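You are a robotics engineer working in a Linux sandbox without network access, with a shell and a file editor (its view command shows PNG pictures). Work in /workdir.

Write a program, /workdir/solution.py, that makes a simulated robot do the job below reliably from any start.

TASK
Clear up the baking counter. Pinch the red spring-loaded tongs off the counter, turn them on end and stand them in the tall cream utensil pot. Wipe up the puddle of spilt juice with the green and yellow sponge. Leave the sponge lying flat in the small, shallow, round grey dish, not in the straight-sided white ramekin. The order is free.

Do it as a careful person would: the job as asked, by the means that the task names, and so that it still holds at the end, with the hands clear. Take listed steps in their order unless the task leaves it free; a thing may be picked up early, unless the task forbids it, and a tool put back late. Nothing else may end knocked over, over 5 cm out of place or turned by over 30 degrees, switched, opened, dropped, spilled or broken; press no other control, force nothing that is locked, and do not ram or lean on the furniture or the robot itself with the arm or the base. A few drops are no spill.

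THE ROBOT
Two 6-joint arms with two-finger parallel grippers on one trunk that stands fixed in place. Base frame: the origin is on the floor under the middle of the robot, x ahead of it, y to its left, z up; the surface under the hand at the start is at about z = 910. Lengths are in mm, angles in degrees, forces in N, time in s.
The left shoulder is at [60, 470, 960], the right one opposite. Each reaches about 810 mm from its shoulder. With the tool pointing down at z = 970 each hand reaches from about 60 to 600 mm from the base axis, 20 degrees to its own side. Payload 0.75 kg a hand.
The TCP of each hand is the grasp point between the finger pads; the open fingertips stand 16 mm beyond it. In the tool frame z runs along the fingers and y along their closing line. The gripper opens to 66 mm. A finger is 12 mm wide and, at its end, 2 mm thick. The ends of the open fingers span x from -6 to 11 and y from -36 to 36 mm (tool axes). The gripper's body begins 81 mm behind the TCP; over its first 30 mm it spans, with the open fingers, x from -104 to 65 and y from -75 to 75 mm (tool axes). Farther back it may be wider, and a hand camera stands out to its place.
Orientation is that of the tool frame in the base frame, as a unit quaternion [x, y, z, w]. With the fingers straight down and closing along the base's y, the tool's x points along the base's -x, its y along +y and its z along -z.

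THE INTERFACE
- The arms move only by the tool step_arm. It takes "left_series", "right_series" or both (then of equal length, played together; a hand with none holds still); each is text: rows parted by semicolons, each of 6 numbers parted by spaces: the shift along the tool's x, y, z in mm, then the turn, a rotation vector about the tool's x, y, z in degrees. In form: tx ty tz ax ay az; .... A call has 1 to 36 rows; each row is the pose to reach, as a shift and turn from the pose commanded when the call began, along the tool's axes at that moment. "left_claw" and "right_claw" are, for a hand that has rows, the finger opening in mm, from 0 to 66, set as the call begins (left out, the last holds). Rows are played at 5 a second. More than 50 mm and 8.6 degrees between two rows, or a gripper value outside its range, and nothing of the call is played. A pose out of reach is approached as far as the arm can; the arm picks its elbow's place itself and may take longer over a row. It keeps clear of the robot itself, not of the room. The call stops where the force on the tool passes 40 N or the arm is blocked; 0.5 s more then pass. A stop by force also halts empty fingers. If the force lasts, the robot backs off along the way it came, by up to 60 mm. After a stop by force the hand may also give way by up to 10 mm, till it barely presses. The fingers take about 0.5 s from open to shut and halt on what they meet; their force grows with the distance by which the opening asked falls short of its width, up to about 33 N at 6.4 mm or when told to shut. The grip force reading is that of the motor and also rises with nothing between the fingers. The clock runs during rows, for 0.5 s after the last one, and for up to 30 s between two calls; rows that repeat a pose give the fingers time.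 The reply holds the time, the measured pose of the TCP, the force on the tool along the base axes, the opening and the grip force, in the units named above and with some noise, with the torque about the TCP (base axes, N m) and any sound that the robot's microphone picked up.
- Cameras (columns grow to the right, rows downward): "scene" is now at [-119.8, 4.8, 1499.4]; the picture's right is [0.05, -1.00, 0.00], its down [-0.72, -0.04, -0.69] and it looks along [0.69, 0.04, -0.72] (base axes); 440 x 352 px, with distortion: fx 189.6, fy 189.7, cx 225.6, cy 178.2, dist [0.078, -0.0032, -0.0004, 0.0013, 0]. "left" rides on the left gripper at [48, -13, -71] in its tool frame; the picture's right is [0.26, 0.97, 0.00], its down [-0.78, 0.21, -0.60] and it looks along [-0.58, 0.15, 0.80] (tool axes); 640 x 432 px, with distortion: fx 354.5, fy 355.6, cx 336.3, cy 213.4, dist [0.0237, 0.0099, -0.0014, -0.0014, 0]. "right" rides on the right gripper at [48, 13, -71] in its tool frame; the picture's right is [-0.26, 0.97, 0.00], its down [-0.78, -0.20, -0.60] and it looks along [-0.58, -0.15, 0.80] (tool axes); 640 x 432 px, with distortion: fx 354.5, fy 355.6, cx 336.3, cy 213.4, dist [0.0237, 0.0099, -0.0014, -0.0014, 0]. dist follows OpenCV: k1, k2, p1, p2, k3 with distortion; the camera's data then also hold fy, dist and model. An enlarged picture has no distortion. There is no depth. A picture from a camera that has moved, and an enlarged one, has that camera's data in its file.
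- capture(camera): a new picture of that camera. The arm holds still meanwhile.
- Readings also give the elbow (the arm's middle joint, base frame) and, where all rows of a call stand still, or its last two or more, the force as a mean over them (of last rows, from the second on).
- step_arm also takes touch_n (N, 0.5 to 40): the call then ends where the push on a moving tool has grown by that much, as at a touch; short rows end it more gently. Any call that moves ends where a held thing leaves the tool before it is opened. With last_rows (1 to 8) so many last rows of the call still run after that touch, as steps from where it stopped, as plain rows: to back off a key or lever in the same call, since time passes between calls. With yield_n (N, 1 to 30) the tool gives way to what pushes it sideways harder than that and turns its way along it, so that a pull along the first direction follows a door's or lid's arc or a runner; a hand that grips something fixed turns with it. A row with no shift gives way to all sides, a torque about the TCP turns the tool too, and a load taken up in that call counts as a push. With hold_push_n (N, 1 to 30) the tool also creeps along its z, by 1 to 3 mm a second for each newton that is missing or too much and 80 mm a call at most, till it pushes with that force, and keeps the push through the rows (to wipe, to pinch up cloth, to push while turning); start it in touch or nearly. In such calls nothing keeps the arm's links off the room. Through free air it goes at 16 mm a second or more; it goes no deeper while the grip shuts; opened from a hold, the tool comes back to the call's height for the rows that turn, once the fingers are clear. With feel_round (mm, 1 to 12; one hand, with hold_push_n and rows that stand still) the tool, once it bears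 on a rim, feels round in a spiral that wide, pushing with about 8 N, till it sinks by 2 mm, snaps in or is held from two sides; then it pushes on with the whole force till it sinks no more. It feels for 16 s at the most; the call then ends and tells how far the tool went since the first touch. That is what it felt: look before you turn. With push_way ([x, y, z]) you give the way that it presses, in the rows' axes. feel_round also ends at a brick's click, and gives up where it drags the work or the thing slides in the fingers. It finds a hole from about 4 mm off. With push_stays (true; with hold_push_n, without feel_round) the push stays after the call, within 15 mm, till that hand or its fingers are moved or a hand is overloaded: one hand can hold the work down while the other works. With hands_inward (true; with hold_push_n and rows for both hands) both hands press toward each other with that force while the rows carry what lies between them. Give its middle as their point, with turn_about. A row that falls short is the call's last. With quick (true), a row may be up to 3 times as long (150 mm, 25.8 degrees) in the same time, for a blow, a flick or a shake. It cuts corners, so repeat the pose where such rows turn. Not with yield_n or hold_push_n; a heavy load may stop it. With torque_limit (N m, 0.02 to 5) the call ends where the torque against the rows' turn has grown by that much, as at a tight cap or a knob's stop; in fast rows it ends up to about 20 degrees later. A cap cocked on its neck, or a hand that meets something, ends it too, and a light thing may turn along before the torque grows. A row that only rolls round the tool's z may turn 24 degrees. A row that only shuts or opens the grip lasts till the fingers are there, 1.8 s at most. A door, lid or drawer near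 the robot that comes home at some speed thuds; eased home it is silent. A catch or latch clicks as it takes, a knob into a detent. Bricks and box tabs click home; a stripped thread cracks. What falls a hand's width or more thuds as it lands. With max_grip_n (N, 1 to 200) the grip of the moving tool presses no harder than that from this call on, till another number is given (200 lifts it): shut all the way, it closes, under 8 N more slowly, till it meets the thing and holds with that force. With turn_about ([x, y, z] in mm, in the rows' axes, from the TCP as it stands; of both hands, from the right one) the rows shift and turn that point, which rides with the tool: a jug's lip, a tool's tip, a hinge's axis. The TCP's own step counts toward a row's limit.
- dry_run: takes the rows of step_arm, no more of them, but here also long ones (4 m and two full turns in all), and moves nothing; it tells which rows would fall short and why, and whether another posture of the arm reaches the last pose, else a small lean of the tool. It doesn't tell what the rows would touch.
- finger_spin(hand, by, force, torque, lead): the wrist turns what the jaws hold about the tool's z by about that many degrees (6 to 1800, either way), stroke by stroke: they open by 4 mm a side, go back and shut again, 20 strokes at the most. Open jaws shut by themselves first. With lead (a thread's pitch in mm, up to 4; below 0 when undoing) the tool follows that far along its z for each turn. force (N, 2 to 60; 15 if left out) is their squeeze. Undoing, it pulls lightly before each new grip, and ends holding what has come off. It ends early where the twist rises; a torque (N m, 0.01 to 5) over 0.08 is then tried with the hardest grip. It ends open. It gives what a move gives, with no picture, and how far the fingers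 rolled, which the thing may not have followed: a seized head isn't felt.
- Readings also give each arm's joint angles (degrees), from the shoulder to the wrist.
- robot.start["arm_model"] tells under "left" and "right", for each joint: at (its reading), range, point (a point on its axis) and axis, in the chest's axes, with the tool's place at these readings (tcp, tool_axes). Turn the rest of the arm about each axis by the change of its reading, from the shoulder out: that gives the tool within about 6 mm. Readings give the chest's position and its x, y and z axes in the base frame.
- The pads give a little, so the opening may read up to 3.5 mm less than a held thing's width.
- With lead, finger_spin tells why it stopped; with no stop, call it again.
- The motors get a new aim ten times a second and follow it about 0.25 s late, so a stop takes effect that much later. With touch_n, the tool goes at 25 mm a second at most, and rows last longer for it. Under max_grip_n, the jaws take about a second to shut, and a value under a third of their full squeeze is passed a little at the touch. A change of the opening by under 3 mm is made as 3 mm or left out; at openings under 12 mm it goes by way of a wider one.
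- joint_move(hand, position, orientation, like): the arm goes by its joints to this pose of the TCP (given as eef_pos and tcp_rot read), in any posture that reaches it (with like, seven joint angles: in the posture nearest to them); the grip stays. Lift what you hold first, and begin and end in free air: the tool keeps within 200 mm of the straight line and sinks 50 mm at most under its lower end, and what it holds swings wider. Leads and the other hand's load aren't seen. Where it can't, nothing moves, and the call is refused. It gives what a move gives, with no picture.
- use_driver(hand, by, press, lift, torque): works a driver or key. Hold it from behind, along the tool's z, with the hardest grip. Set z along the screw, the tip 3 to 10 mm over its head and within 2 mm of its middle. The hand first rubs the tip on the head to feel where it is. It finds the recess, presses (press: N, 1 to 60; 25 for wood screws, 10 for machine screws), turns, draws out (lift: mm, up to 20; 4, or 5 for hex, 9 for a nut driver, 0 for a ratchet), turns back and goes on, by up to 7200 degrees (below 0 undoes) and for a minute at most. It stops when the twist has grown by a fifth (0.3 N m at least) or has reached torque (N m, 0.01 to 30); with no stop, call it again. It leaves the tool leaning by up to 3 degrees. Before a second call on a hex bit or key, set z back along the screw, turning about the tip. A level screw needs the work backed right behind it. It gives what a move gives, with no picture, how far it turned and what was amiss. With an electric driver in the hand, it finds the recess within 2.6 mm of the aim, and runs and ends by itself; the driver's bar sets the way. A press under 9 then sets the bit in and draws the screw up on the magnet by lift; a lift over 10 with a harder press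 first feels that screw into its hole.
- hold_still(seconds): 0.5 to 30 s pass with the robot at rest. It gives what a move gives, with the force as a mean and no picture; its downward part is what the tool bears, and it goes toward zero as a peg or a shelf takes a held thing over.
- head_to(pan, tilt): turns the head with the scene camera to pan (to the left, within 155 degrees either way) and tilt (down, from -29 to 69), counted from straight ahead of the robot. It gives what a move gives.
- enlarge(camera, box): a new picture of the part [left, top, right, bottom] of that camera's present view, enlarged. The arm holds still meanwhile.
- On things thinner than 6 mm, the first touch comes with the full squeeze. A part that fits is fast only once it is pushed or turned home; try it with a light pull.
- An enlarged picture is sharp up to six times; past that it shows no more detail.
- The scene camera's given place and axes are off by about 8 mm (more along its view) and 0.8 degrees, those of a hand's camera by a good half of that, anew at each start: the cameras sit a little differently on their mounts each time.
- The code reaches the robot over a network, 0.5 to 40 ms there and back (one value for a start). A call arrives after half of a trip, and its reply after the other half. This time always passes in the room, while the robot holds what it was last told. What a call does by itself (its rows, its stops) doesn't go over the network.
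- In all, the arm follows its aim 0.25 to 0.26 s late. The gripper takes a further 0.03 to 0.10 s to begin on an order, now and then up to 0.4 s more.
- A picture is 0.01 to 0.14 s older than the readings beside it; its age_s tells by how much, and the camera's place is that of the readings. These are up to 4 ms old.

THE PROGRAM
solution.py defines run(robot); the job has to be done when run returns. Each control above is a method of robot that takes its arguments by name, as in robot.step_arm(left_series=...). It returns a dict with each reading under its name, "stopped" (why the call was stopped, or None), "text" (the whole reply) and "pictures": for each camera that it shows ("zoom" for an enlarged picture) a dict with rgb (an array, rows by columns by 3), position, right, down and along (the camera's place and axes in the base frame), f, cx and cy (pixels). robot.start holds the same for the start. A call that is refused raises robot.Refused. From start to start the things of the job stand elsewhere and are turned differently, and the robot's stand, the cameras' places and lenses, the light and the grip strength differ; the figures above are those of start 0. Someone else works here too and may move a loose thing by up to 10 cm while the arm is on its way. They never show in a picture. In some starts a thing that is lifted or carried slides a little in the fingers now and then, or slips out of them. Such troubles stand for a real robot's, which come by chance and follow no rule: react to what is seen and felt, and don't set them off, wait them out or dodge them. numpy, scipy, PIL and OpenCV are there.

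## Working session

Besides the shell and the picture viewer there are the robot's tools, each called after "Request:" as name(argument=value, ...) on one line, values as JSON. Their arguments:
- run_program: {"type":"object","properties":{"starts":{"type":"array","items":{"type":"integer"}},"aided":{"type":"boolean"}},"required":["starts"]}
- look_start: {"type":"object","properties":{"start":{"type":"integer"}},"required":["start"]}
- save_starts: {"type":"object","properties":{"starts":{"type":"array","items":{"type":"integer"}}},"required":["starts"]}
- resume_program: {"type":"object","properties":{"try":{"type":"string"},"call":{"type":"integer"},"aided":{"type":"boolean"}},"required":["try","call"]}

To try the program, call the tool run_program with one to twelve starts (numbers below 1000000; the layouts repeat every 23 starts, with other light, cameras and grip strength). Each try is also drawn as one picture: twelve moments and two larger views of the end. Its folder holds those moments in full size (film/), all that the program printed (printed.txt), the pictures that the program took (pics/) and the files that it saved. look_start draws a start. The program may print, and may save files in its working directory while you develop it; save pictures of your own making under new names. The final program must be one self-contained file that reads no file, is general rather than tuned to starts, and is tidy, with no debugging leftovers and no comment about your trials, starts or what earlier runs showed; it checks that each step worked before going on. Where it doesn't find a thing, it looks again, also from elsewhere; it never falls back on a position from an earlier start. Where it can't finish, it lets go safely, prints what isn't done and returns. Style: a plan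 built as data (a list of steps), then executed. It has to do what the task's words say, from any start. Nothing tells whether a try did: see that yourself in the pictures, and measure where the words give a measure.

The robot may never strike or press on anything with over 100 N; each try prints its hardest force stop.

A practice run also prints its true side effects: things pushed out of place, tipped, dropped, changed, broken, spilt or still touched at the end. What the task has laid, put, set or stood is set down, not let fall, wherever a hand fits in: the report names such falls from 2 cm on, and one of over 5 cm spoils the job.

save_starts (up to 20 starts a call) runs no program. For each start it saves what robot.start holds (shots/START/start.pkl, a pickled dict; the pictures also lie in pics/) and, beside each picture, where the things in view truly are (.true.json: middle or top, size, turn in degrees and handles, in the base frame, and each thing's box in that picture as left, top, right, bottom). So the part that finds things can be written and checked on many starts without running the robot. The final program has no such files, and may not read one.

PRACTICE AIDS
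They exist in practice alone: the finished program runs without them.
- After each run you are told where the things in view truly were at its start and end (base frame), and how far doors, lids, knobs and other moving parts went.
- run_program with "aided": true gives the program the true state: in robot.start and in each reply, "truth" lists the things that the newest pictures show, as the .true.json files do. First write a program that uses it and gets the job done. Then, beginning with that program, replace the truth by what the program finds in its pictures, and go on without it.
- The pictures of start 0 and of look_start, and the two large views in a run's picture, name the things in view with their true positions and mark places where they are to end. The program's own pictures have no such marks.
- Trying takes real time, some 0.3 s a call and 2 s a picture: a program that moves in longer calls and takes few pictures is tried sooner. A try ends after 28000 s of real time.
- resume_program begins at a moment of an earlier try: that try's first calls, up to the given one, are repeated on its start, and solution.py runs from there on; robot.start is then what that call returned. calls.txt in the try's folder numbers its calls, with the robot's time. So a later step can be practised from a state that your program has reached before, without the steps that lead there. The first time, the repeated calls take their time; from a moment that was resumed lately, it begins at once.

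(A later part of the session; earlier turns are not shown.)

```bash
cd /workdir && ls && wc -l src/* && cat dev/build.sh && cat src/d_job.py
```

```text
__pycache__
dev
pics
runs
shots
solution.py
src
start0
view
  132 src/a_head.py
  407 src/b_vision.py
  262 src/c_arm.py
  543 src/d_job.py
   28 src/z_dev.py
 1372 total
#!/bin/bash
cd /workdir
if [ "$1" = final ]; then cat src/a_head.py src/b_vision.py src/c_arm.py src/d_job.py | grep -v '^ *note(' > solution.py
else cat src/a_head.py src/b_vision.py src/c_arm.py src/d_job.py src/z_dev.py > solution.py; fi
python3 -m py_compile solution.py


# ---------------------------------------------------------------- the robot at the counter

COUNTER_POST = (0, 0, 9999, 0)
UNREACHABLE = 1000
BOWS = ((0, 0, 0), (0, 0, 50), (0, 0, 110), (-70, 0, 40), (0, 70, 40), (0, -70, 40))


def crowding(gap):
    """The cost of poses that leave these gaps."""
    costs = np.maximum(25 - gap, 0) ** 2 / 10
    return costs.max() + costs.mean()


def strain(leeway):
    """The cost of poses that leave the joints this leeway."""
    costs = np.maximum(25 - leeway, 0) ** 2 / 10 + UNREACHABLE * (leeway < 0)
    return costs.max() + costs.mean()


def cheapest(options, cost, what):
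    options = list(options)
    costs = [cost(option) for option in options]
    note("   cheapest", what, round(min(costs), 1))
    if min(costs) >= UNREACHABLE:
        raise Trouble(f"there is no way to {what}")
    return options[int(np.argmin(costs))]


class Job:
    """What the robot knows of the counter, and how it looks and gets about there."""

    def __init__(self, robot):
        self.robot = robot
        self.hands = self.right, self.left = Hand(robot, "right"), Hand(robot, "left")
        self.head = self.counter = self.juice = None
        self.clutter = np.zeros((0, 4))
        self.places = {}
        self.wiped = self.laid = self.turned = self.stood = self.checked = False

    def holder(self, thing):
        return next((hand for hand in self.hands if hand.load is thing), None)

    def zoom(self, point, span):
        """An enlarged picture from the head, about so many mm wide at that point, with the arms left out."""
        size = np.array(self.head.seen.shape[::-1])
        depth = (point - self.head.eye) @ self.head.pose[:3, 2]
        half = size * np.clip(self.head.lens[0, 0] * span / depth / size[0], 1 / 6, 1) / 2
        middle = np.clip(self.head.pixels(point), half, size - half)
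        box = [int(value) for value in (*(middle - half), *(middle + half))]
        view = View(self.robot.enlarge(camera="scene", box=box)["pictures"]["zoom"])
        view.white = self.head.white
        for hand in self.hands:
            view.hide_balls(hand.arm_balls())
        return view

    def panorama(self):
        view = stitched([self.zoom(np.array([410, y, COUNTER]), 500) for y in (430, 145, -145, -430)])
        view.white = self.head.white
        return view

    def close_up(self, thing):
        return self.zoom(carry(self.places[thing], thing.body.mean(0)), 440)

    def wide_views(self):
        """Ever more searching looks: from the head with the hands out of the way, and then from the empty hands."""
        for hand in self.hands:
            self.park(hand)
        yield self.panorama()
        for hand in self.hands:
            for share in () if hand.load else (0.9, 0.4):
                self.travel(hand, shift(320, hand.rest[1, 3] * share, COUNTER + 220) @ turn(Y, 10) @ DOWN)
                yield hand.look(self.counter)
            self.park(hand)

    def sight(self, thing, view):
        """Notes where a view shows a thing. Gives how far any of it is from where it was last seen, or None."""
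        before = self.places.get(thing)
        place = self.sponge_in(view) if thing is SPONGE else thing.find(view)
        if place is None and thing is DISH and before is not None and dish_shows_at(view, before):
            place = before
        if place is None:
            note("no", thing.name)
            return None
        if thing is SPONGE and before is not None and place[:3, 0] @ before[:3, 0] < 0:
            place = place @ turn(Z, 180)
        self.places[thing] = place
        moved = np.inf if before is None else length(carry(place, thing.body) - carry(before, thing.body)).max()
        note("find", thing.name, place[:3, 3], round(heading_of(place), 1), "moved", round(moved, 1))
        return moved

    def stays(self, thing, within, view):
        """Whether the view, or else the head, shows a thing within so many mm of where it was last seen."""
        moved = self.sight(thing, view)
        if moved is None:
            moved = self.sight(thing, self.close_up(thing))
        return moved is not None and moved < within

    def find(self, thing):
        """Finds a thing anew, moving the hands if it has to."""
        if thing in self.places and self.sight(thing, self.close_up(thing)) is not None:
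            return
        if all(self.sight(thing, view) is None for view in self.wide_views()):
            raise Trouble(f"the {thing.name} is nowhere to be seen")

    def sponge_in(self, view):
        """The sponge lies on the dish where it would be too near it to lie on the counter."""
        if DISH in self.places:
            place = find_sponge(view, DISH_HIGH)
            if place is not None and length(place[:2, 3] - self.places[DISH][:2, 3]) < 30:
                return place
        return find_sponge(view)

    def posts(self, but):
        """Upright posts that cover all that stands on the counter."""
        posts = [self.clutter]
        for thing, place in self.places.items():
            if thing is TONGS and self.stood:
                posts.append([[*self.places[POT][:2, 3], 80, TONGS_LONG + 25]])
            elif thing not in but and not self.holder(thing):
                tops = carry(place, thing.posts[:, [0, 1, 3]])
                posts.append(np.c_[tops[:, :2], thing.posts[:, 2], np.maximum(tops[:, 2] - COUNTER, thing.posts[:, 3])])
        return np.vstack(posts)

    def cost(self, hand, poses, touched=()):
        """How ill these poses suit a hand: for its joints, and for coming near what it is not to touch."""
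        cost = strain(hand.leeway(poses))
        if cost < UNREACHABLE:
            body = gaps(poses, BODY_BALLS, np.vstack([self.posts(()), COUNTER_POST]))
            cost += min(crowding(np.minimum(body, gaps(poses, hand.front_balls(), self.posts(touched)))), 500)
        return cost

    def travel(self, hand, goal):
        """Takes a hand to a pose on a short way that is clear of everything."""
        def way(option):
            up, over, bow = option
            first, last = raised(hand.pose, up), raised(goal, over)
            sweep = hand.sweep(first, last)
            arch = np.sin(np.linspace(0, np.pi, len(sweep) + 1)[1:])
            return first, [shift(*np.multiply(bow, share)) @ pose for pose, share in zip(sweep, arch)]

        def cost(option):
            first, sweep = way(option)
            low = crowding(gaps(sweep, hand.front_balls(), COUNTER_POST))
            return self.cost(hand, [first] * bool(option[0]) + sweep) + low + (sum(option[:2]) + length(option[2])) / 12

        best = cheapest(product((0, 40, 90), (0, 40), BOWS), cost, f"take the {hand.side} hand there")
        note("travel", best)
        first, sweep = way(best)
        hand.move(first, *sweep, goal)

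    def back_off(self, hand, distance=70, speed=60):
        """Draws the fingers back along their length, as far as the arm allows."""
        way = line(hand.pose, hand.pose @ shift(z=-distance), 10)
        way = way[:int(np.cumprod(hand.leeway(way) > 0).sum())]
        if way:
            hand.move(way[-1], speed=speed)

    def park(self, hand):
        if length(hand.pose[:3, 3] - hand.rest[:3, 3]) > 90:
            self.travel(hand, hand.rest)

    def approach(self, thing, plan):
        """Brings a hand down over a thing, looking on the way. The plan gives the hand and its way in the thing's frame."""
        for _ in range(4):
            self.find(thing)
            hand, way = plan(self)
            self.park(self.left if hand is self.right else self.right)
            self.travel(hand, self.places[thing] @ way[0])
            if self.stays(thing, 25, hand.look(self.counter)):
                hand.settle(self.places[thing] @ way[1])
                if self.stays(thing, 8, hand.look(self.counter)):
                    return hand, way[2:]
                self.back_off(hand, 40)
        raise Trouble(f"the {thing.name} does not stay where it is seen")

    def recover(self):
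        """After a mishap the empty hands open and get out of the way."""
        for hand in self.hands:
            if not hand.load:
                if not hand.is_open:
                    hand.release()
                if hand.pose[2, 3] < COUNTER + 80 or length(hand.pose[:2, 3] - self.places.get(POT, np.eye(4))[:2, 3]) < 60:
                    self.back_off(hand)
                self.park(hand)

    def put_back(self):
        """Sets down what the hands hold where they took it up."""
        for hand in self.hands:
            if hand.load:
                self.travel(hand, raised(hand.took_at, 40))
                hand.move(hand.took_at, speed=40, touching=True)
                hand.release()
        self.recover()


def survey(job):
    job.robot.head_to(pan=0, tilt=48)
    job.head = View(job.robot.capture(camera="scene")["pictures"]["scene"])
    view = job.panorama()
    view.balance(grid(np.arange(300, 550, 10), np.arange(-400, 400, 10), [COUNTER])[:, :, 0])
    job.head.white = view.white
    job.counter = CounterMap(view)
    rest = view.without(np.zeros_like(view.seen))
    for thing in (POT, DISH, SPONGE, TONGS):
        place = thing.find(view)
        if place is not None:
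            job.places[thing] = place
            rest.hide(carry(place, thing.body), 8)
    juice = find_juice(view)
    if juice is not None:
        rest.hide(on_the_counter(juice)[0], 8)
    job.clutter = job.counter.clutter(rest)
    job.juice = juice
    note("survey", {t.name: np.r_[p[:2, 3], heading_of(p)] for t, p in job.places.items()}, juice.mean(0), len(job.clutter))


def on_the_counter(points):
    return np.c_[points, np.full(len(points), COUNTER)][None]


# ---------------------------------------------------------------- the sponge

SQUEEZED = 38.0

# The sponge is as wide as the open jaws. So one finger goes down beside it first and nudges it into line, and the
# other then comes down past its far edge: (gap at the first finger, its depth under the sponge's top, roll of the hand).
STRADDLE = ((5, -55, 14), (5, -12, 14), (5, 9, 14), (-4, 9, 14), (-8, 8, 3), (-10, 12, 0), (-10, 22, 0))


def fingertips_at(height, flip, lean):
    """The tool pointing down over a frame's origin and closing along its y, leaning toward its -x."""
    return shift(z=height) @ turn(Y, -lean) @ turn(Z, flip) @ DOWN @ shift(x=-TIP_X, z=-TIP_Z)


def straddle(flip, lean, side):
    edge = shift(y=side * OPEN / 2, z=SPONGE_HIGH)
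    return [shift(y=side * gap, z=-depth) @ edge @ turn(X, -side * roll) @ inverse(edge)
            @ fingertips_at(SPONGE_HIGH, flip, lean) for gap, depth, roll in STRADDLE]


def topple(flip, lean, side):
    """The way to push the sponge over from its side, in its frame."""
    return [inverse(ON_SIDE) @ shift(y=side * across) @ fingertips_at(SPONGE_WIDE + above, flip, lean)
            for across, above in ((0, 50), (0, 15), (0, -9), (20, -9), (55, -2), (55, 40))]


def plan_sponge(job):
    place = job.places[SPONGE]
    way = straddle if place[2, 2] > 0.5 else topple

    def cost(option):
        poses = [place @ pose for pose in way(*option)]
        camera_below = poses[-1][2, 0] < -0.1
        return job.cost(job.right, poses, (SPONGE, DISH)[:1 + (place[2, 3] > COUNTER + 20)]) + abs(option[1]) / 2 + 8 * camera_below

    best = cheapest(product((0, 180), range(-40, 41, 5), (-1, 1)), cost, "reach the sponge")
    note("sponge plan", best)
    return job.right, way(*best)


def pick_up_sponge(job):
    hand, way = job.approach(SPONGE, plan_sponge)
    place = job.places[SPONGE]
    hand.settle(place @ way[0], speed=40)
    for pose in way[1:]:
        hand.move(place @ pose, speed=40, touching=True)
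    if place[2, 2] < 0.5:
        raise Trouble("the sponge stood on its side")
    hand.grasp(SPONGE, shift(y=-way[-1][1, 3]) @ way[-1], SQUEEZED)
    hand.grip = raised(hand.grip, hand.pose[2, 3] - (place @ way[-1])[2, 3])
    hand.move(raised(hand.pose, 25), speed=60)


def lap(job, patch, heading):
    """Frames of the sponge at the corners of a lap that takes it over a patch, and by how much neighbours cut the lap."""
    axes = turn(Z, heading)[:2, :2]
    local = patch @ axes
    middle = on_counter([*axes @ (local.max(0) + local.min(0)) / 2, heading])
    reach = np.maximum(np.ptp(local, axis=0) / 2 + 16 - [SPONGE_LONG / 2, SQUEEZED / 2], [5, 22])
    balls, posts = np.c_[SPONGE.posts[:, :2], np.zeros(6), SPONGE.posts[:, 2]], job.posts(())
    corners, cut = [], 0
    for corner in ((-1, -1), (-1, 1), (1, 1), (1, -1)):
        shares = np.linspace(1, 0.4, 7)
        frames = [middle @ shift(*reach * corner * share) for share in shares]
        best = np.argmax(np.minimum(gaps(frames, balls, posts), 6) + shares)
        corners.append(frames[best])
        cut += 1 - shares[best]
    return corners, cut


def wipe_up_juice(job):
    hand = job.holder(SPONGE)
    if job.juice is None:
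        job.juice = next((juice for juice in map(find_juice, job.wide_views()) if juice is not None), None)
    if job.juice is None:
        raise Trouble("the juice is nowhere to be seen")
    points = on_the_counter(job.juice)

    def cost(heading):
        corners, cut = lap(job, job.juice, heading)
        turned = abs((heading - heading_of(hand.load_place) + 180) % 360 - 180)
        return job.cost(hand, [corner @ hand.grip for corner in corners]) + 60 * cut + turned / 6

    press, before = 4, None
    for _ in range(6):
        job.find(POT)
        job.find(DISH)
        if before is None or job.cost(hand, corners + [aside]) > planned + 30:
            heading = cheapest(range(0, 360, 15), cost, "wipe there")
            corners = [corner @ hand.grip for corner in lap(job, job.juice, heading)[0]]
            middle = on_counter([*job.juice.mean(0), heading]) @ hand.grip
            aside = cheapest([shift(x, y, 40) @ middle for x, y in ((100, 0), (80, -80), (0, -130))],
                             lambda pose: job.cost(hand, [pose]), "get off the juice")
            planned = job.cost(hand, corners + [aside])
            note("wipe heading", heading)
        job.travel(hand, raised(corners[0], 25))
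        for corner in corners * 2 + corners[:1]:
            hand.move(raised(corner, -press), speed=80, touching=True)
        hand.move(raised(hand.pose, 25), speed=80)
        job.travel(hand, aside)
        view = job.zoom(points[0].mean(0), 260)
        shown = view.shows(points)
        if shown.mean() < 0.8:
            raise Trouble("the wiped place is hidden")
        tint = view.sample(cv2.GaussianBlur(view.tones[1], (0, 0), 4), points)
        wet = np.mean(view.sample(cv2.GaussianBlur(view.juicy, (0, 0), 1.5), points)[shown] > 0.5)
        note("wiped: wet", round(wet, 3), "paler", None if before is None else np.percentile((before - tint)[shown], [5, 50, 95]) * 100)
        if wet < 0.02 and before is not None and np.percentile((before - tint)[shown], 90) < 0.03:
            job.wiped = True
            return
        press, before = min(press + 3 * (wet >= 0.02), 10), tint
    raise Trouble("juice is left on the counter")


def lay_sponge_in_dish(job):
    hand = job.holder(SPONGE)

    def over_dish(heading, height):
        return job.places[DISH] @ turn(Z, heading) @ shift(z=DISH_HIGH + height) @ hand.grip

    def cost(heading):
        turned = abs((heading - heading_of(hand.load_place) + 180) % 360 - 180)
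        return job.cost(hand, [over_dish(heading, 0), over_dish(heading, 0) @ shift(z=-70)], (DISH,)) + turned / 6

    for _ in range(4):
        job.find(DISH)
        heading = cheapest(range(0, 360, 15), cost, "reach the dish")
        job.travel(hand, over_dish(heading, 20))
        view = job.zoom(raised(job.places[DISH], DISH_HIGH)[:3, 3], 300)
        hand.grip = inverse(held_sponge(view, hand.load_place)) @ hand.pose
        if dish_shows_at(view, job.places[DISH]):
            break
        hand.move(raised(hand.pose, 70))
    else:
        raise Trouble("the dish does not stay where it is seen")
    hand.settle(over_dish(heading, 10), within=3)
    hand.move(over_dish(heading, -3), speed=30, touching=True)
    job.places[SPONGE] = hand.load_place
    hand.release()
    job.back_off(hand, 32, speed=8)
    job.back_off(hand, 40)
    job.laid = job.stays(SPONGE, 60, hand.look(job.counter)) and sponge_lies_in_dish(job)
    if not job.laid:
        raise Trouble("the sponge does not lie flat in the dish")
    job.park(hand)


def sponge_lies_in_dish(job):
    place = inverse(job.places[DISH]) @ job.places[SPONGE]
    note("sponge in dish", place[:3, 3])
    return length(place[:2, 3]) < 18 and place[2, 2] > 0.5


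# ---------------------------------------------------------------- the tongs

PINCH = 98.0
HOVER = POT_HIGH + 35


def pinch(flip, lean):
    """The tool's pose in the frame of the tongs."""
    return shift(x=PINCH) @ fingertips_at(15, flip, lean) @ shift(z=10.5)


def on_end(pot, azimuth, tilt):
    """The frame of the tongs on end in the pot, with their tips on its floor."""
    depth = (POT_HIGH - POT_FLOOR) / 2
    return (pot @ turn(Z, azimuth) @ shift(z=POT_FLOOR + depth) @ turn(Y, 90 + tilt)
            @ shift(depth / np.cos(np.radians(tilt)) - TONGS_LONG, 0, -TONGS_HIGH / 2))


def plan_standing(job, hand, grip, tilts=(0, -7, 7, -14, 14)):
    """The cost and the (azimuth, tilt) of the best way into the pot; the head should see the tongs from their side."""
    pot = job.places[POT]
    sight = np.arctan2(*(pot[:2, 3] - job.head.eye[:2])[::-1])

    def cost(option):
        poses = [on_end(pot, *option) @ shift(x=-rise) @ grip for rise in (0, 80, HOVER)]
        cost = strain(hand.leeway(poses + [poses[0] @ shift(z=-70)]))
        if cost < UNREACHABLE:
            cost += crowding(gaps(poses, BODY_BALLS, job.posts((TONGS,))))
        return cost + 2 * abs(option[1]) + 30 * np.cos(np.radians(option[0]) - sight) ** 2

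    return min((cost(option), option) for option in product(range(60, 301, 15), tilts))


def plan_tongs(job):
    def way(flip, lean):
        return [pinch(flip, lean) @ shift(z=-back) for back in (100, 45, 0)]

    def cost(option):
        hand, flip, lean = option
        poses = [job.places[TONGS] @ pose for pose in way(flip, lean)]
        cost = job.cost(hand, poses + [raised(poses[-1], 40)], (TONGS,)) + (lean - 15) ** 2 / 20 + flip / 5
        return cost if cost >= UNREACHABLE else cost + plan_standing(job, hand, pinch(flip, lean), (0, -10, 10))[0]

    hand, flip, lean = cheapest(product(job.hands, (0, 180), (-20, -10, 0, 8, 15, 22)), cost, "reach the tongs")
    note("tongs plan", hand.side, flip, lean)
    return hand, way(flip, lean)


def pinch_tongs(job):
    job.turned = False
    job.find(POT)
    hand, way = job.approach(TONGS, plan_tongs)
    hand.settle(job.places[TONGS] @ way[0], speed=50)
    hand.grasp(TONGS, way[0], 4)
    hand.move(raised(hand.pose, 40), speed=60)


def turn_tongs_on_end(job):
    """Holds them on end over the pot, looking again till both are seen where they should be."""
    hand = job.holder(TONGS)
    for _ in range(5):
        cost, stance = plan_standing(job, hand, hand.grip)
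        note("standing", round(cost, 1), stance)
        if cost >= UNREACHABLE:
            raise Trouble("there is no way to reach into the pot")
        job.travel(hand, on_end(job.places[POT], *stance) @ shift(x=-HOVER) @ hand.grip)
        view = job.zoom(raised(job.places[POT], 230)[:3, 3], 520)
        if not job.stays(POT, 200, view):
            job.find(POT)
            continue
        place = held_tongs(view, hand.load_place, hand.grip[0, 3])
        if place is None:
            raise Trouble("the tongs are not to be seen in the hand")
        hand.grip = inverse(place) @ hand.pose
        job.places[TONGS] = on_end(job.places[POT], *stance)
        miss = offset(place, job.places[TONGS] @ shift(x=-HOVER))
        if length(miss[:3]) < 20 and length(miss[3:]) < 8:
            job.turned = True
            return
    raise Trouble("the tongs do not come to hang over the pot")


def stand_tongs_in_pot(job):
    hand, seat = job.holder(TONGS), job.places[TONGS]
    job.turned = False
    hand.settle(seat @ shift(x=15 - HOVER) @ hand.grip, within=4)
    for rise in (130, 115, 80, 50, 34, 22, 14, 8, 2, -4, -10, -16):
        goal = seat @ shift(x=-rise) @ hand.grip
        if gaps(goal, hand.finger_balls(), [*job.places[POT][:2, 3], POT_RADIUS, POT_HIGH]).min() < 2:
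            break
        hand.move(goal, speed=60, touching=True)
        held_back = offset(hand.pose, goal)[:3] @ seat[:3, 0]
        note("lower", rise, round(held_back, 1))
        if held_back > 7:
            break
    if rise > 60 or not job.stays(POT, 12, job.close_up(POT)):
        hand.move(seat @ shift(x=-HOVER) @ hand.grip, speed=60)
        raise Trouble("the tongs do not go into the pot")
    hand.move(raised(hand.pose, 1), touching=True)
    hand.release(26, 38, 52)
    job.stood = True
    job.back_off(hand, 100)
    job.stood = tongs_stand_in(job.zoom(raised(job.places[POT], 160)[:3, 3], 400), job.places[POT])
    if not job.stood:
        raise Trouble("the tongs do not stand in the pot")


def clear_hands_and_check(job):
    for hand in job.hands:
        job.park(hand)
    if job.laid:
        job.find(DISH)
        job.find(SPONGE)
        job.laid = sponge_lies_in_dish(job)
    if job.stood:
        job.find(POT)
        job.stood = tongs_stand_in(job.zoom(raised(job.places[POT], 160)[:3, 3], 400), job.places[POT])
    job.checked = True


# ---------------------------------------------------------------- the plan

@dataclass(frozen=True)
class Step:
    """A step is taken while it is not done. With its last try spent, the other steps with its thing go as well."""
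    words: str
    act: Callable
    done: Callable
    tries: int
    thing: Thing = None


PLAN = [
    Step("look over the counter", survey, lambda job: job.counter, 2),
    Step("pick up the sponge", pick_up_sponge, lambda job: job.laid or job.holder(SPONGE), 8, SPONGE),
    Step("wipe up the juice", wipe_up_juice, lambda job: job.wiped or job.laid, 5),
    Step("lay the sponge in the dish", lay_sponge_in_dish, lambda job: job.laid, 6, SPONGE),
    Step("pinch the tongs", pinch_tongs, lambda job: job.stood or job.holder(TONGS), 6, TONGS),
    Step("turn the tongs on end", turn_tongs_on_end, lambda job: job.stood or job.turned, 7, TONGS),
    Step("stand the tongs in the pot", stand_tongs_in_pot, lambda job: job.stood, 4, TONGS),
    Step("clear the hands and check the work", clear_hands_and_check, lambda job: job.checked, 4),
]


def run(robot):
    job, tries, dropped = Job(robot), Counter(), set()

    def attempt(words, act):
        try:
            act(job)
        except (Trouble, robot.Refused) as trouble:
            print(f"Could not {words}: {trouble}.")
            return False
        return True

    while step := next((step for step in PLAN if step not in dropped and not step.done(job)), None):
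        note("=====", step.words)
        job.checked = False
        tries[step] += 1
        if tries[step] > step.tries:
            dropped |= {other for other in PLAN if other is step or step.thing and other.thing is step.thing}
            if step.thing:
                attempt("let go safely", Job.put_back)
        elif not attempt(step.words, step.act):
            attempt("get clear", Job.recover)
    undone = [words for words, done in (("wipe up the juice", job.wiped), ("lay the sponge in the dish", job.laid),
                                        ("stand the tongs in the pot", job.stood)) if not done]
    print("Not done: " + "; ".join(undone) + "." if undone else "The counter is cleared.")
```

```bash
cd /workdir && cat src/a_head.py src/c_arm.py src/z_dev.py
```

```text
"""Clears up the baking counter: wipes up the juice, lays the sponge in the dish, stands the tongs in the pot.

The head camera maps the counter. The grain of the counter in that map tells where a hand's camera truly is, and the
fingertips in its picture tell how it sits on the gripper. All places are in the map's frame, in mm and degrees.
"""
from collections import Counter
from copy import copy
from dataclasses import dataclass
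from functools import cached_property
from itertools import product
from typing import Callable

import cv2
import numpy as np
from scipy import ndimage
from scipy.optimize import least_squares
from scipy.spatial.transform import Rotation

COUNTER = 910.0
WORK_X, WORK_Y = (170, 660), (-580, 620)
X, Y, Z = np.eye(3)


class Trouble(Exception):
    """A step did not work."""


# ---------------------------------------------------------------- geometry

def shift(x=0.0, y=0.0, z=0.0):
    pose = np.eye(4)
    pose[:3, 3] = x, y, z
    return pose


def turn(axis, degrees):
    pose = np.eye(4)
    pose[:3, :3] = cv2.Rodrigues(np.radians(degrees) * np.asarray(axis, float))[0]
    return pose


def frame(position, rotation):
    pose = shift(*position)
    pose[:3, :3] = rotation.as_matrix()
    return pose


def inverse(pose):
    return np.linalg.inv(pose)


def raised(pose, height):
    return shift(z=height) @ pose


def carry(pose, points):
    return np.asarray(points, float) @ pose[:3, :3].T + pose[:3, 3]


def offset(start, end):
    """The shift and the turn (a rotation vector) from one pose to another, along the base axes."""
    rotation = Rotation.from_matrix(end[:3, :3] @ start[:3, :3].T)
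    return np.r_[end[:3, 3] - start[:3, 3], rotation.as_rotvec(degrees=True)]


def nudged(pose, change):
    """The pose, shifted and turned about its own origin by an offset."""
    result = pose.copy()
    result[:3, :3] = cv2.Rodrigues(np.radians(change[3:]))[0] @ pose[:3, :3]
    result[:3, 3] += change[:3]
    return result


def length(vectors):
    return np.linalg.norm(vectors, axis=-1)


def apart(start, end):
    return length(offset(start, end) * [1, 1, 1, 3, 3, 3])


def line(start, end, mm=20, degrees=6):
    """Poses on the straight way from one pose to another, that far apart at most."""
    step = offset(start, end)
    count = int(max(length(step[:3]) / mm, length(step[3:]) / degrees)) + 1
    return [nudged(start, step * share) for share in np.linspace(0, 1, count + 1)[1:]]


def heading_of(pose):
    return np.degrees(np.arctan2(pose[1, 0], pose[0, 0]))


def on_counter(spot):
    """The frame of a thing that stands at (x, y, heading)."""
    return shift(spot[0], spot[1], COUNTER) @ turn(Z, spot[2])


def placed(spots, points):
    """A thing's points in the base frame, for each of many spots."""
    spots = np.atleast_2d(spots)
    cos, sin = np.cos(np.radians(spots[:, 2:])), np.sin(np.radians(spots[:, 2:]))
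    x, y, z = points.T
    return np.stack([spots[:, :1] + cos * x - sin * y, spots[:, 1:2] + sin * x + cos * y, COUNTER + z + 0 * cos], -1)


def grid(*axes):
    return np.stack(np.meshgrid(*axes, indexing="ij"), -1).astype(float)


def search(score, start, stages):
    """Coarse-to-fine grid search; a stage is (reach, step) for each parameter. Gives the best and its score."""
    best = np.asarray(start, float)
    for stage in stages:
        trials = best + grid(*[np.arange(-reach, reach + step / 2, step) for reach, step in stage]).reshape(-1, len(best))
        scores = np.concatenate([score(part) for part in np.array_split(trials, len(trials) // 4000 + 1)])
        best = trials[scores.argmax()]
    return best, scores.max()


def ramp(values, low, high):
    return np.clip((values - low) / (high - low), 0, 1)


def ring(radius, height, count=40):
    angles = np.linspace(0, 2 * np.pi, count, endpoint=False)
    return np.c_[radius * np.cos(angles), radius * np.sin(angles), np.full(count, height)]


def slab(long, wide, heights, corner):
    """Points round a box with rounded upright edges."""
    rims = np.vstack([ring(corner, height, 16) @ turn(Z, 11.25)[:3, :3] for height in heights])
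    return rims + np.sign(rims) * [long / 2 - corner, wide / 2 - corner, 0]


# ---------------------------------------------------------------- arms

OPEN = 66.0
TIP_X, TIP_Z = 3.0, 16.5
DOWN = turn(Y, 180)

# By how many degrees each joint trails its command, going down and going up.
DRAG = np.array([[-0.2, -1.8, -0.4, -0.2, -0.3, -0.2], [0.2, 0.1, 0.4, 0.2, 0.1, 0.2]])

# Balls (x, y, z, radius) that cover the open gripper, in tool axes.
FINGER_BALLS = np.array([[x, side * y, z, radius] for side in (-1, 1) for x, y, z, radius in
                         ((3, 35, 11, 6), (3, 38, -6, 11), (-8, 43, -28, 13), (14, 43, -28, 13),
                          (-14, 46, -54, 15), (20, 46, -54, 15))], float)
BODY_BALLS = np.array([[0, y, -87, 24] for y in (-56, -28, 0, 28, 56)] +
                      [[52, y, -79, 15] for y in (-13, 13)] +
                      [[x, y, z, 22] for x, z in ((-92, -118), (-62, -122)) for y in (-8, 8)] +
                      [[-8, 0, -120, 35], [0, 0, -160, 42], [0, 0, -200, 36]], float)

# The edges round the end of a finger, as the hand's camera sees them: (x, z) on the finger's inner face.
NEAR_FINGER_EDGE = np.array([[24.2, -25.5], [8.7, 16.9], [-1.9, 17.1], [-4.3, -11.1]])
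FAR_FINGER_EDGE = np.array([[16.2, -15.2], [8.5, 16.9], [-1.7, 16.9], [-7.2, -9.4]])


def gaps(poses, balls, posts):
    """The least gap between the balls at each pose and upright posts (x, y, radius, height over the counter)."""
    poses, posts = np.reshape(poses, (-1, 4, 4)), np.reshape(posts, (-1, 4))
    posts = posts[length(posts[:, None, :2] - poses[:, :2, 3]).min(1) - posts[:, 2] < 230]
    centres = (balls[:, :3] @ poses[:, :3, :3].swapaxes(1, 2) + poses[:, None, :3, 3])[:, :, None]
    beside = np.hypot(centres[..., 0] - posts[:, 0], centres[..., 1] - posts[:, 1]) - posts[:, 2]
    above = centres[..., 2] - COUNTER - posts[:, 3]
    distance = np.hypot(np.maximum(beside, 0), np.maximum(above, 0)) + np.minimum(np.maximum(beside, above), 0)
    return (distance - balls[:, 3:]).min((1, 2), initial=999)


def paced(poses, speed):
    """A pose for each row of a move through these poses that starts and ends gently; speed is in mm a second."""
    legs = [offset(start, end) for start, end in zip(poses, poses[1:])]
    times = np.cumsum([0] + [max(length(leg[:3]), 5 * length(leg[3:]), 1e-6) * 5 / speed for leg in legs])
    paces = np.ones(int(np.ceil(times[-1])) + (times[-1] > 2))
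    paces[[0, -1]] = 0.5
    rows = []
    for time in np.cumsum(paces) / paces.sum() * times[-1]:
        leg = min(np.searchsorted(times, time), len(legs)) - 1
        rows.append(nudged(poses[leg], legs[leg] * (time - times[leg]) / (times[leg + 1] - times[leg])))
    return rows


class Linkage:
    """The kinematics of an arm, with the elbow up and the wrist bent forward."""

    def __init__(self, model, chest):
        tool = frame(np.add(model["tcp"], chest), Rotation.from_matrix(np.transpose(model["tool_axes"])))
        self.shoulder, elbow, wrist = np.add(model["point"], chest)[[1, 3, 5]]
        self.upper, self.fore, self.hand = length([elbow - self.shoulder, wrist - elbow, tool[:3, 3] - wrist])
        self.zero = np.zeros(6)
        self.zero[1:3] = self.joints(tool)[1:3] - np.array(model["at"])[[1, 3]]
        self.limits = np.array(model["range"], float)[[0, 1, 3, 4, 5, 6]]
        self.limits[[2, 4], 0] = 15, 10

    def joints(self, pose):
        reach = pose[:3, 3] - self.hand * pose[:3, 2] - self.shoulder
        bend = np.arccos(np.clip((reach @ reach - self.upper ** 2 - self.fore ** 2) / (2 * self.upper * self.fore), -1, 1))
        lean = (np.arctan2(length(reach[:2]), reach[2])
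                - np.arctan2(self.fore * np.sin(bend), self.upper + self.fore * np.cos(bend)))
        swing, lean, bend = np.degrees([np.arctan2(reach[1], reach[0]), lean, bend])
        wrist = (turn(Z, swing) @ turn(Y, lean + bend))[:3, :3].T @ pose[:3, :3]
        angles = (np.arctan2(wrist[1, 2], wrist[0, 2]), np.arccos(np.clip(wrist[2, 2], -1, 1)),
                  np.arctan2(wrist[2, 1], -wrist[2, 0]))
        return np.array([swing, lean, bend, *np.degrees(angles)]) - self.zero

    def pose(self, joints):
        swing, lean, bend, roll, pitch, spin = joints + self.zero
        return (shift(*self.shoulder) @ turn(Z, swing) @ turn(Y, lean) @ shift(z=self.upper) @ turn(Y, bend)
                @ shift(z=self.fore) @ turn(Z, roll) @ turn(Y, pitch) @ shift(z=self.hand) @ turn(Z, spin))


class Hand:
    """One arm with its gripper and camera. Poses are true ones, in the map's frame, unless they are called read."""

    def __init__(self, robot, side):
        self.robot, self.side = robot, side
        self.linkage = Linkage(robot.start["arm_model"][side], robot.start["chest position"])
        self.rest = shift(280, self.linkage.shoulder[1] * 0.85, COUNTER + 230) @ DOWN
        self.take(robot.start)
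        self.aim = self.read
        self.error, self.drag = np.zeros(6), DRAG.copy()
        view = View(robot.start["pictures"][side])
        self.mount = self.given_mount = inverse(self.read) @ view.pose
        self.finger_views = [view] if self.is_open else []
        self.white = None
        self.load = self.grip = self.took_at = None

    def take(self, reply):
        self.read = frame(reply[f"{self.side}_eef_pos"], Rotation.from_quat(reply[f"{self.side}_tcp_rot"]))
        self.width, self.grip_force = reply[f"{self.side}_width"], reply[f"{self.side}_grip_force"]
        self.elbow = np.array(reply[f"{self.side}_elbow"])

    @property
    def pose(self):
        return nudged(self.read, self.error)

    @property
    def is_open(self):
        return self.width > OPEN - 2

    @property
    def load_place(self):
        return self.pose @ inverse(self.grip)

    def finger_balls(self):
        """Balls that cover the fingers as they stand, in tool axes."""
        return FINGER_BALLS - np.sign(FINGER_BALLS[:, 1:2]) * [0, (OPEN - self.width) / 2, 0, 0]

    def front_balls(self):
        """Balls that cover the fingers and what they hold, in tool axes."""
        if not self.load:
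            return self.finger_balls()
        x, y, radius, height = self.load.posts.T
        return np.vstack([self.finger_balls(), np.c_[carry(inverse(self.grip), np.c_[x, y, height / 2]), radius]])

    def arm_balls(self):
        """Balls that cover the gripper and the forearm, in the base frame."""
        balls = np.vstack([self.finger_balls(), BODY_BALLS])
        centres = carry(self.pose, balls[:, :3])
        return np.c_[np.vstack([centres, np.linspace(centres[-1], self.elbow, 8)]), np.r_[balls[:, 3], [45] * 8]]

    def joints(self, pose):
        return self.linkage.joints(nudged(pose, -self.error))

    def leeway(self, poses):
        """By how many degrees each pose keeps off the joints' ends, the stretched arm and the straight wrist."""
        joints = np.array([self.joints(pose) for pose in poses])
        return np.minimum(joints - self.linkage.limits[:, 0], self.linkage.limits[:, 1] - joints).min(1)

    def sweep(self, start, end):
        """Poses along the way on which all joints turn evenly from one pose to another."""
        first, last = self.joints(start), self.joints(end)
        count = int(np.max(abs(last - first) / [4, 4, 6, 8, 8, 10])) + 3
        return [nudged(self.linkage.pose(joints), self.error) for joints in np.linspace(first, last, count)[1:]]

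    def play(self, aims, claw=None):
        """Commands read poses, a row each. Gives why the hand did not get to the last, or None."""
        for first in range(0, len(aims), 36):
            part, back = aims[first:first + 36], inverse(self.aim)
            rows = ";".join(" ".join(f"{value:.2f}" for value in offset(np.eye(4), back @ aim)) for aim in part)
            jaws = {} if claw is None else {f"{self.side}_claw": claw}
            reply = self.robot.step_arm(**{f"{self.side}_series": rows}, **jaws)
            self.take(reply)
            note("play", self.robot.n, self.side, len(part), "->", self.pose[:3, 3], "lag", offset(self.read, part[-1])[:3], "f", reply[f"{self.side}_wrist_force"], "w", self.width, self.grip_force, reply["stopped"] or "")
            if "now the measured one" in reply["text"]:
                self.aim = self.read
            elif reply["stopped"] or "short by" in reply["text"]:
                way = [aim for start, end in zip([self.aim] + part, part) for aim in line(start, end, 4, 1)]
                self.aim = min(way, key=lambda aim: apart(aim, self.read))
            else:
                self.aim = part[-1]
                continue
            return reply["stopped"] or "it cannot reach that far"
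        return None

    def follow(self, way, stride, touching):
        """Commands the poses with each joint leading by what friction holds it back, and learns that lead."""
        reached = self.linkage.joints(self.read)
        lead, going, aims = self.linkage.joints(self.aim) - reached, np.zeros(6), [self.aim]
        for pose in way:
            joints = self.joints(pose)
            moves = abs(joints - reached) > 0.1
            going[moves], reached[moves] = np.sign(joints - reached)[moves], joints[moves]
            lead[going < 0], lead[going > 0] = self.drag[0, going < 0], self.drag[1, going > 0]
            aims += line(aims[-1], self.linkage.pose(joints + lead), stride, 8)
        stop = self.play(aims[1:] + aims[-1:])
        note("   left", offset(self.pose, way[-1]))
        if not stop and not touching:
            lag = self.linkage.joints(self.aim) - self.linkage.joints(self.read)
            self.drag += 0.7 * np.array([going < 0, going > 0]) * (np.clip(lag, DRAG - 1.5, DRAG + 1.5) - self.drag)
        return stop

    def move(self, *poses, speed=150, touching=False):
        """Goes through the poses in straight lines; after an alarm over a load that is still there, it goes on."""
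        way = paced([self.pose, *poses], speed)
        for _ in range(6):
            stop = self.follow(way, min(2 + 0.4 * speed, 46), touching)
            self.check_load()
            if not stop:
                return
            if "left the tool" not in stop:
                break
            way = way[np.argmin([apart(pose, self.pose) for pose in way]):]
        raise Trouble(f"the {self.side} hand was held up: {stop}")

    def settle(self, pose, within=2.5, speed=80):
        """Goes to a pose, and takes out what is left of the way down to so many mm."""
        for _ in range(3):
            self.move(pose, speed=speed)
            if np.all(abs(offset(self.pose, pose)[:3]) < within):
                break

    def jaws(self, opening, rows=3):
        self.play([self.aim] * rows, claw=opening)

    def grasp(self, thing, grip, opening):
        """Shuts the fingers on a thing; grip is the tool's pose in that thing's frame."""
        self.jaws(opening, rows=5)
        self.load, self.grip, self.took_at = thing, grip, self.pose
        self.check_load()

    def check_load(self):
        if self.load and self.grip_force < 2.5:
            name, self.load = self.load.name, None
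            raise Trouble(f"the fingers do not have the {name}")

    def release(self, *openings):
        self.load = None
        for opening in (*openings, OPEN):
            self.jaws(opening)

    def look(self, counter):
        """A picture from the hand's camera; the grain of the counter in it corrects the hand's pose."""
        view = View(self.robot.capture(camera=self.side)["pictures"][self.side])
        if len(self.finger_views) < 3 and self.is_open:
            self.finger_views.append(view)
            self.find_mount()
        view.pose = self.pose @ self.mount
        for side in (-1, 1):
            finger = [[x, side * (self.width / 2 + y), z] for x, y, z in
                      (*product((-3, 10), (0, 3), (18,)), *product((-24, 30), (0, 22), (-48,)))]
            view.hide(carry(self.pose, finger), 5)
        view.balance(counter.bare_points(), self.white)
        self.white = view.white
        if counter.locate(view):
            self.error = offset(self.read, view.pose @ inverse(self.mount))
            note("look", self.side, "error", self.error, "at", self.pose[:3, 3])
        return view

    def find_mount(self):
        """Finds how the camera sits on the gripper from where the ends of the open fingers show in its pictures."""
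        view = self.finger_views[-1]
        view.pose = self.given_mount
        near = np.sign(view.eye[1])
        points, normals = [], []
        for side, edge in ((near, NEAR_FINGER_EDGE), (-near, FAR_FINGER_EDGE)):
            corners = np.insert(edge, 1, side * OPEN / 2, axis=1)
            pixels = view.pixels(corners)
            for k in range(3):
                across = (pixels[k + 1] - pixels[k])[::-1] * [1, -1]
                across *= np.sign(across @ (pixels[k] + pixels[k + 1] - pixels[0] - pixels[3])) / length(across)
                points.append(np.linspace(corners[k], corners[k + 1], 14)[1:-1])
                normals.append(np.tile(across, (12, 1)))
        points, normals = np.vstack(points), np.vstack(normals).astype(np.float32)
        shade = np.log(cv2.GaussianBlur(np.mean([each.rgb[..., 0] for each in self.finger_views], 0), (0, 0), 0.8) + 8)

        def score(shifts, width):
            pixels = view.pixels(points - shifts[:, None])
            outer, inner = (cv2.remap(shade, pixels + way * normals, None, cv2.INTER_LINEAR) for way in (width, -width))
            return np.tanh((outer - inner) / 0.5).mean(1)

        rough, _ = search(lambda shifts: score(shifts, 3.5) - (length(shifts) / 50) ** 2, np.zeros(3), [[(16, 1)] * 3])
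        best, _ = search(lambda shifts: score(shifts, 1.2), rough, [[(3, 0.3)] * 3])
        note("mount", best, round(float(_), 2))
        self.mount = shift(*best) @ self.given_mount


# ---- development hooks
import pickle
np.set_printoptions(suppress=True, linewidth=250, precision=1)
def note(*a): print(*a)
class Tap:
    def __init__(s, robot): s.r = robot; s.start = robot.start; s.Refused = robot.Refused; s.log = []; s.n = 0; s.last = {}
    def __getattr__(s, name):
        def call(**kw):
            rep = getattr(s.r, name)(**kw); s.n += 1
            s.log.append((name, kw, rep))
            if "sound" in rep["text"] or "heard" in rep["text"]: print("   #%d" % s.n, [l for l in rep["text"].split("\n") if "sound" in l or "heard" in l])
            if rep.get("pictures"):
                for t in rep.get("truth", []):
                    if t["name"] in ("tongs", "sponge", "soap dish", "utensil pot"):
                        key = (t["centre"], t.get("yaw"), t.get("tilt"), t.get("top_z"), t.get("foot_top_z"))
                        if s.last.get(t["name"]) != key: print("   #%d truth" % s.n, t["name"], *key)
                        s.last[t["name"]] = key
            return rep
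        return call
_run = run
def run(robot):
    tap = Tap(robot)
    try: _run(tap)
    finally:
        pickle.dump(dict(start=robot.start, log=tap.log), open("log.pkl", "wb"))
        print(" " * 2500)
```

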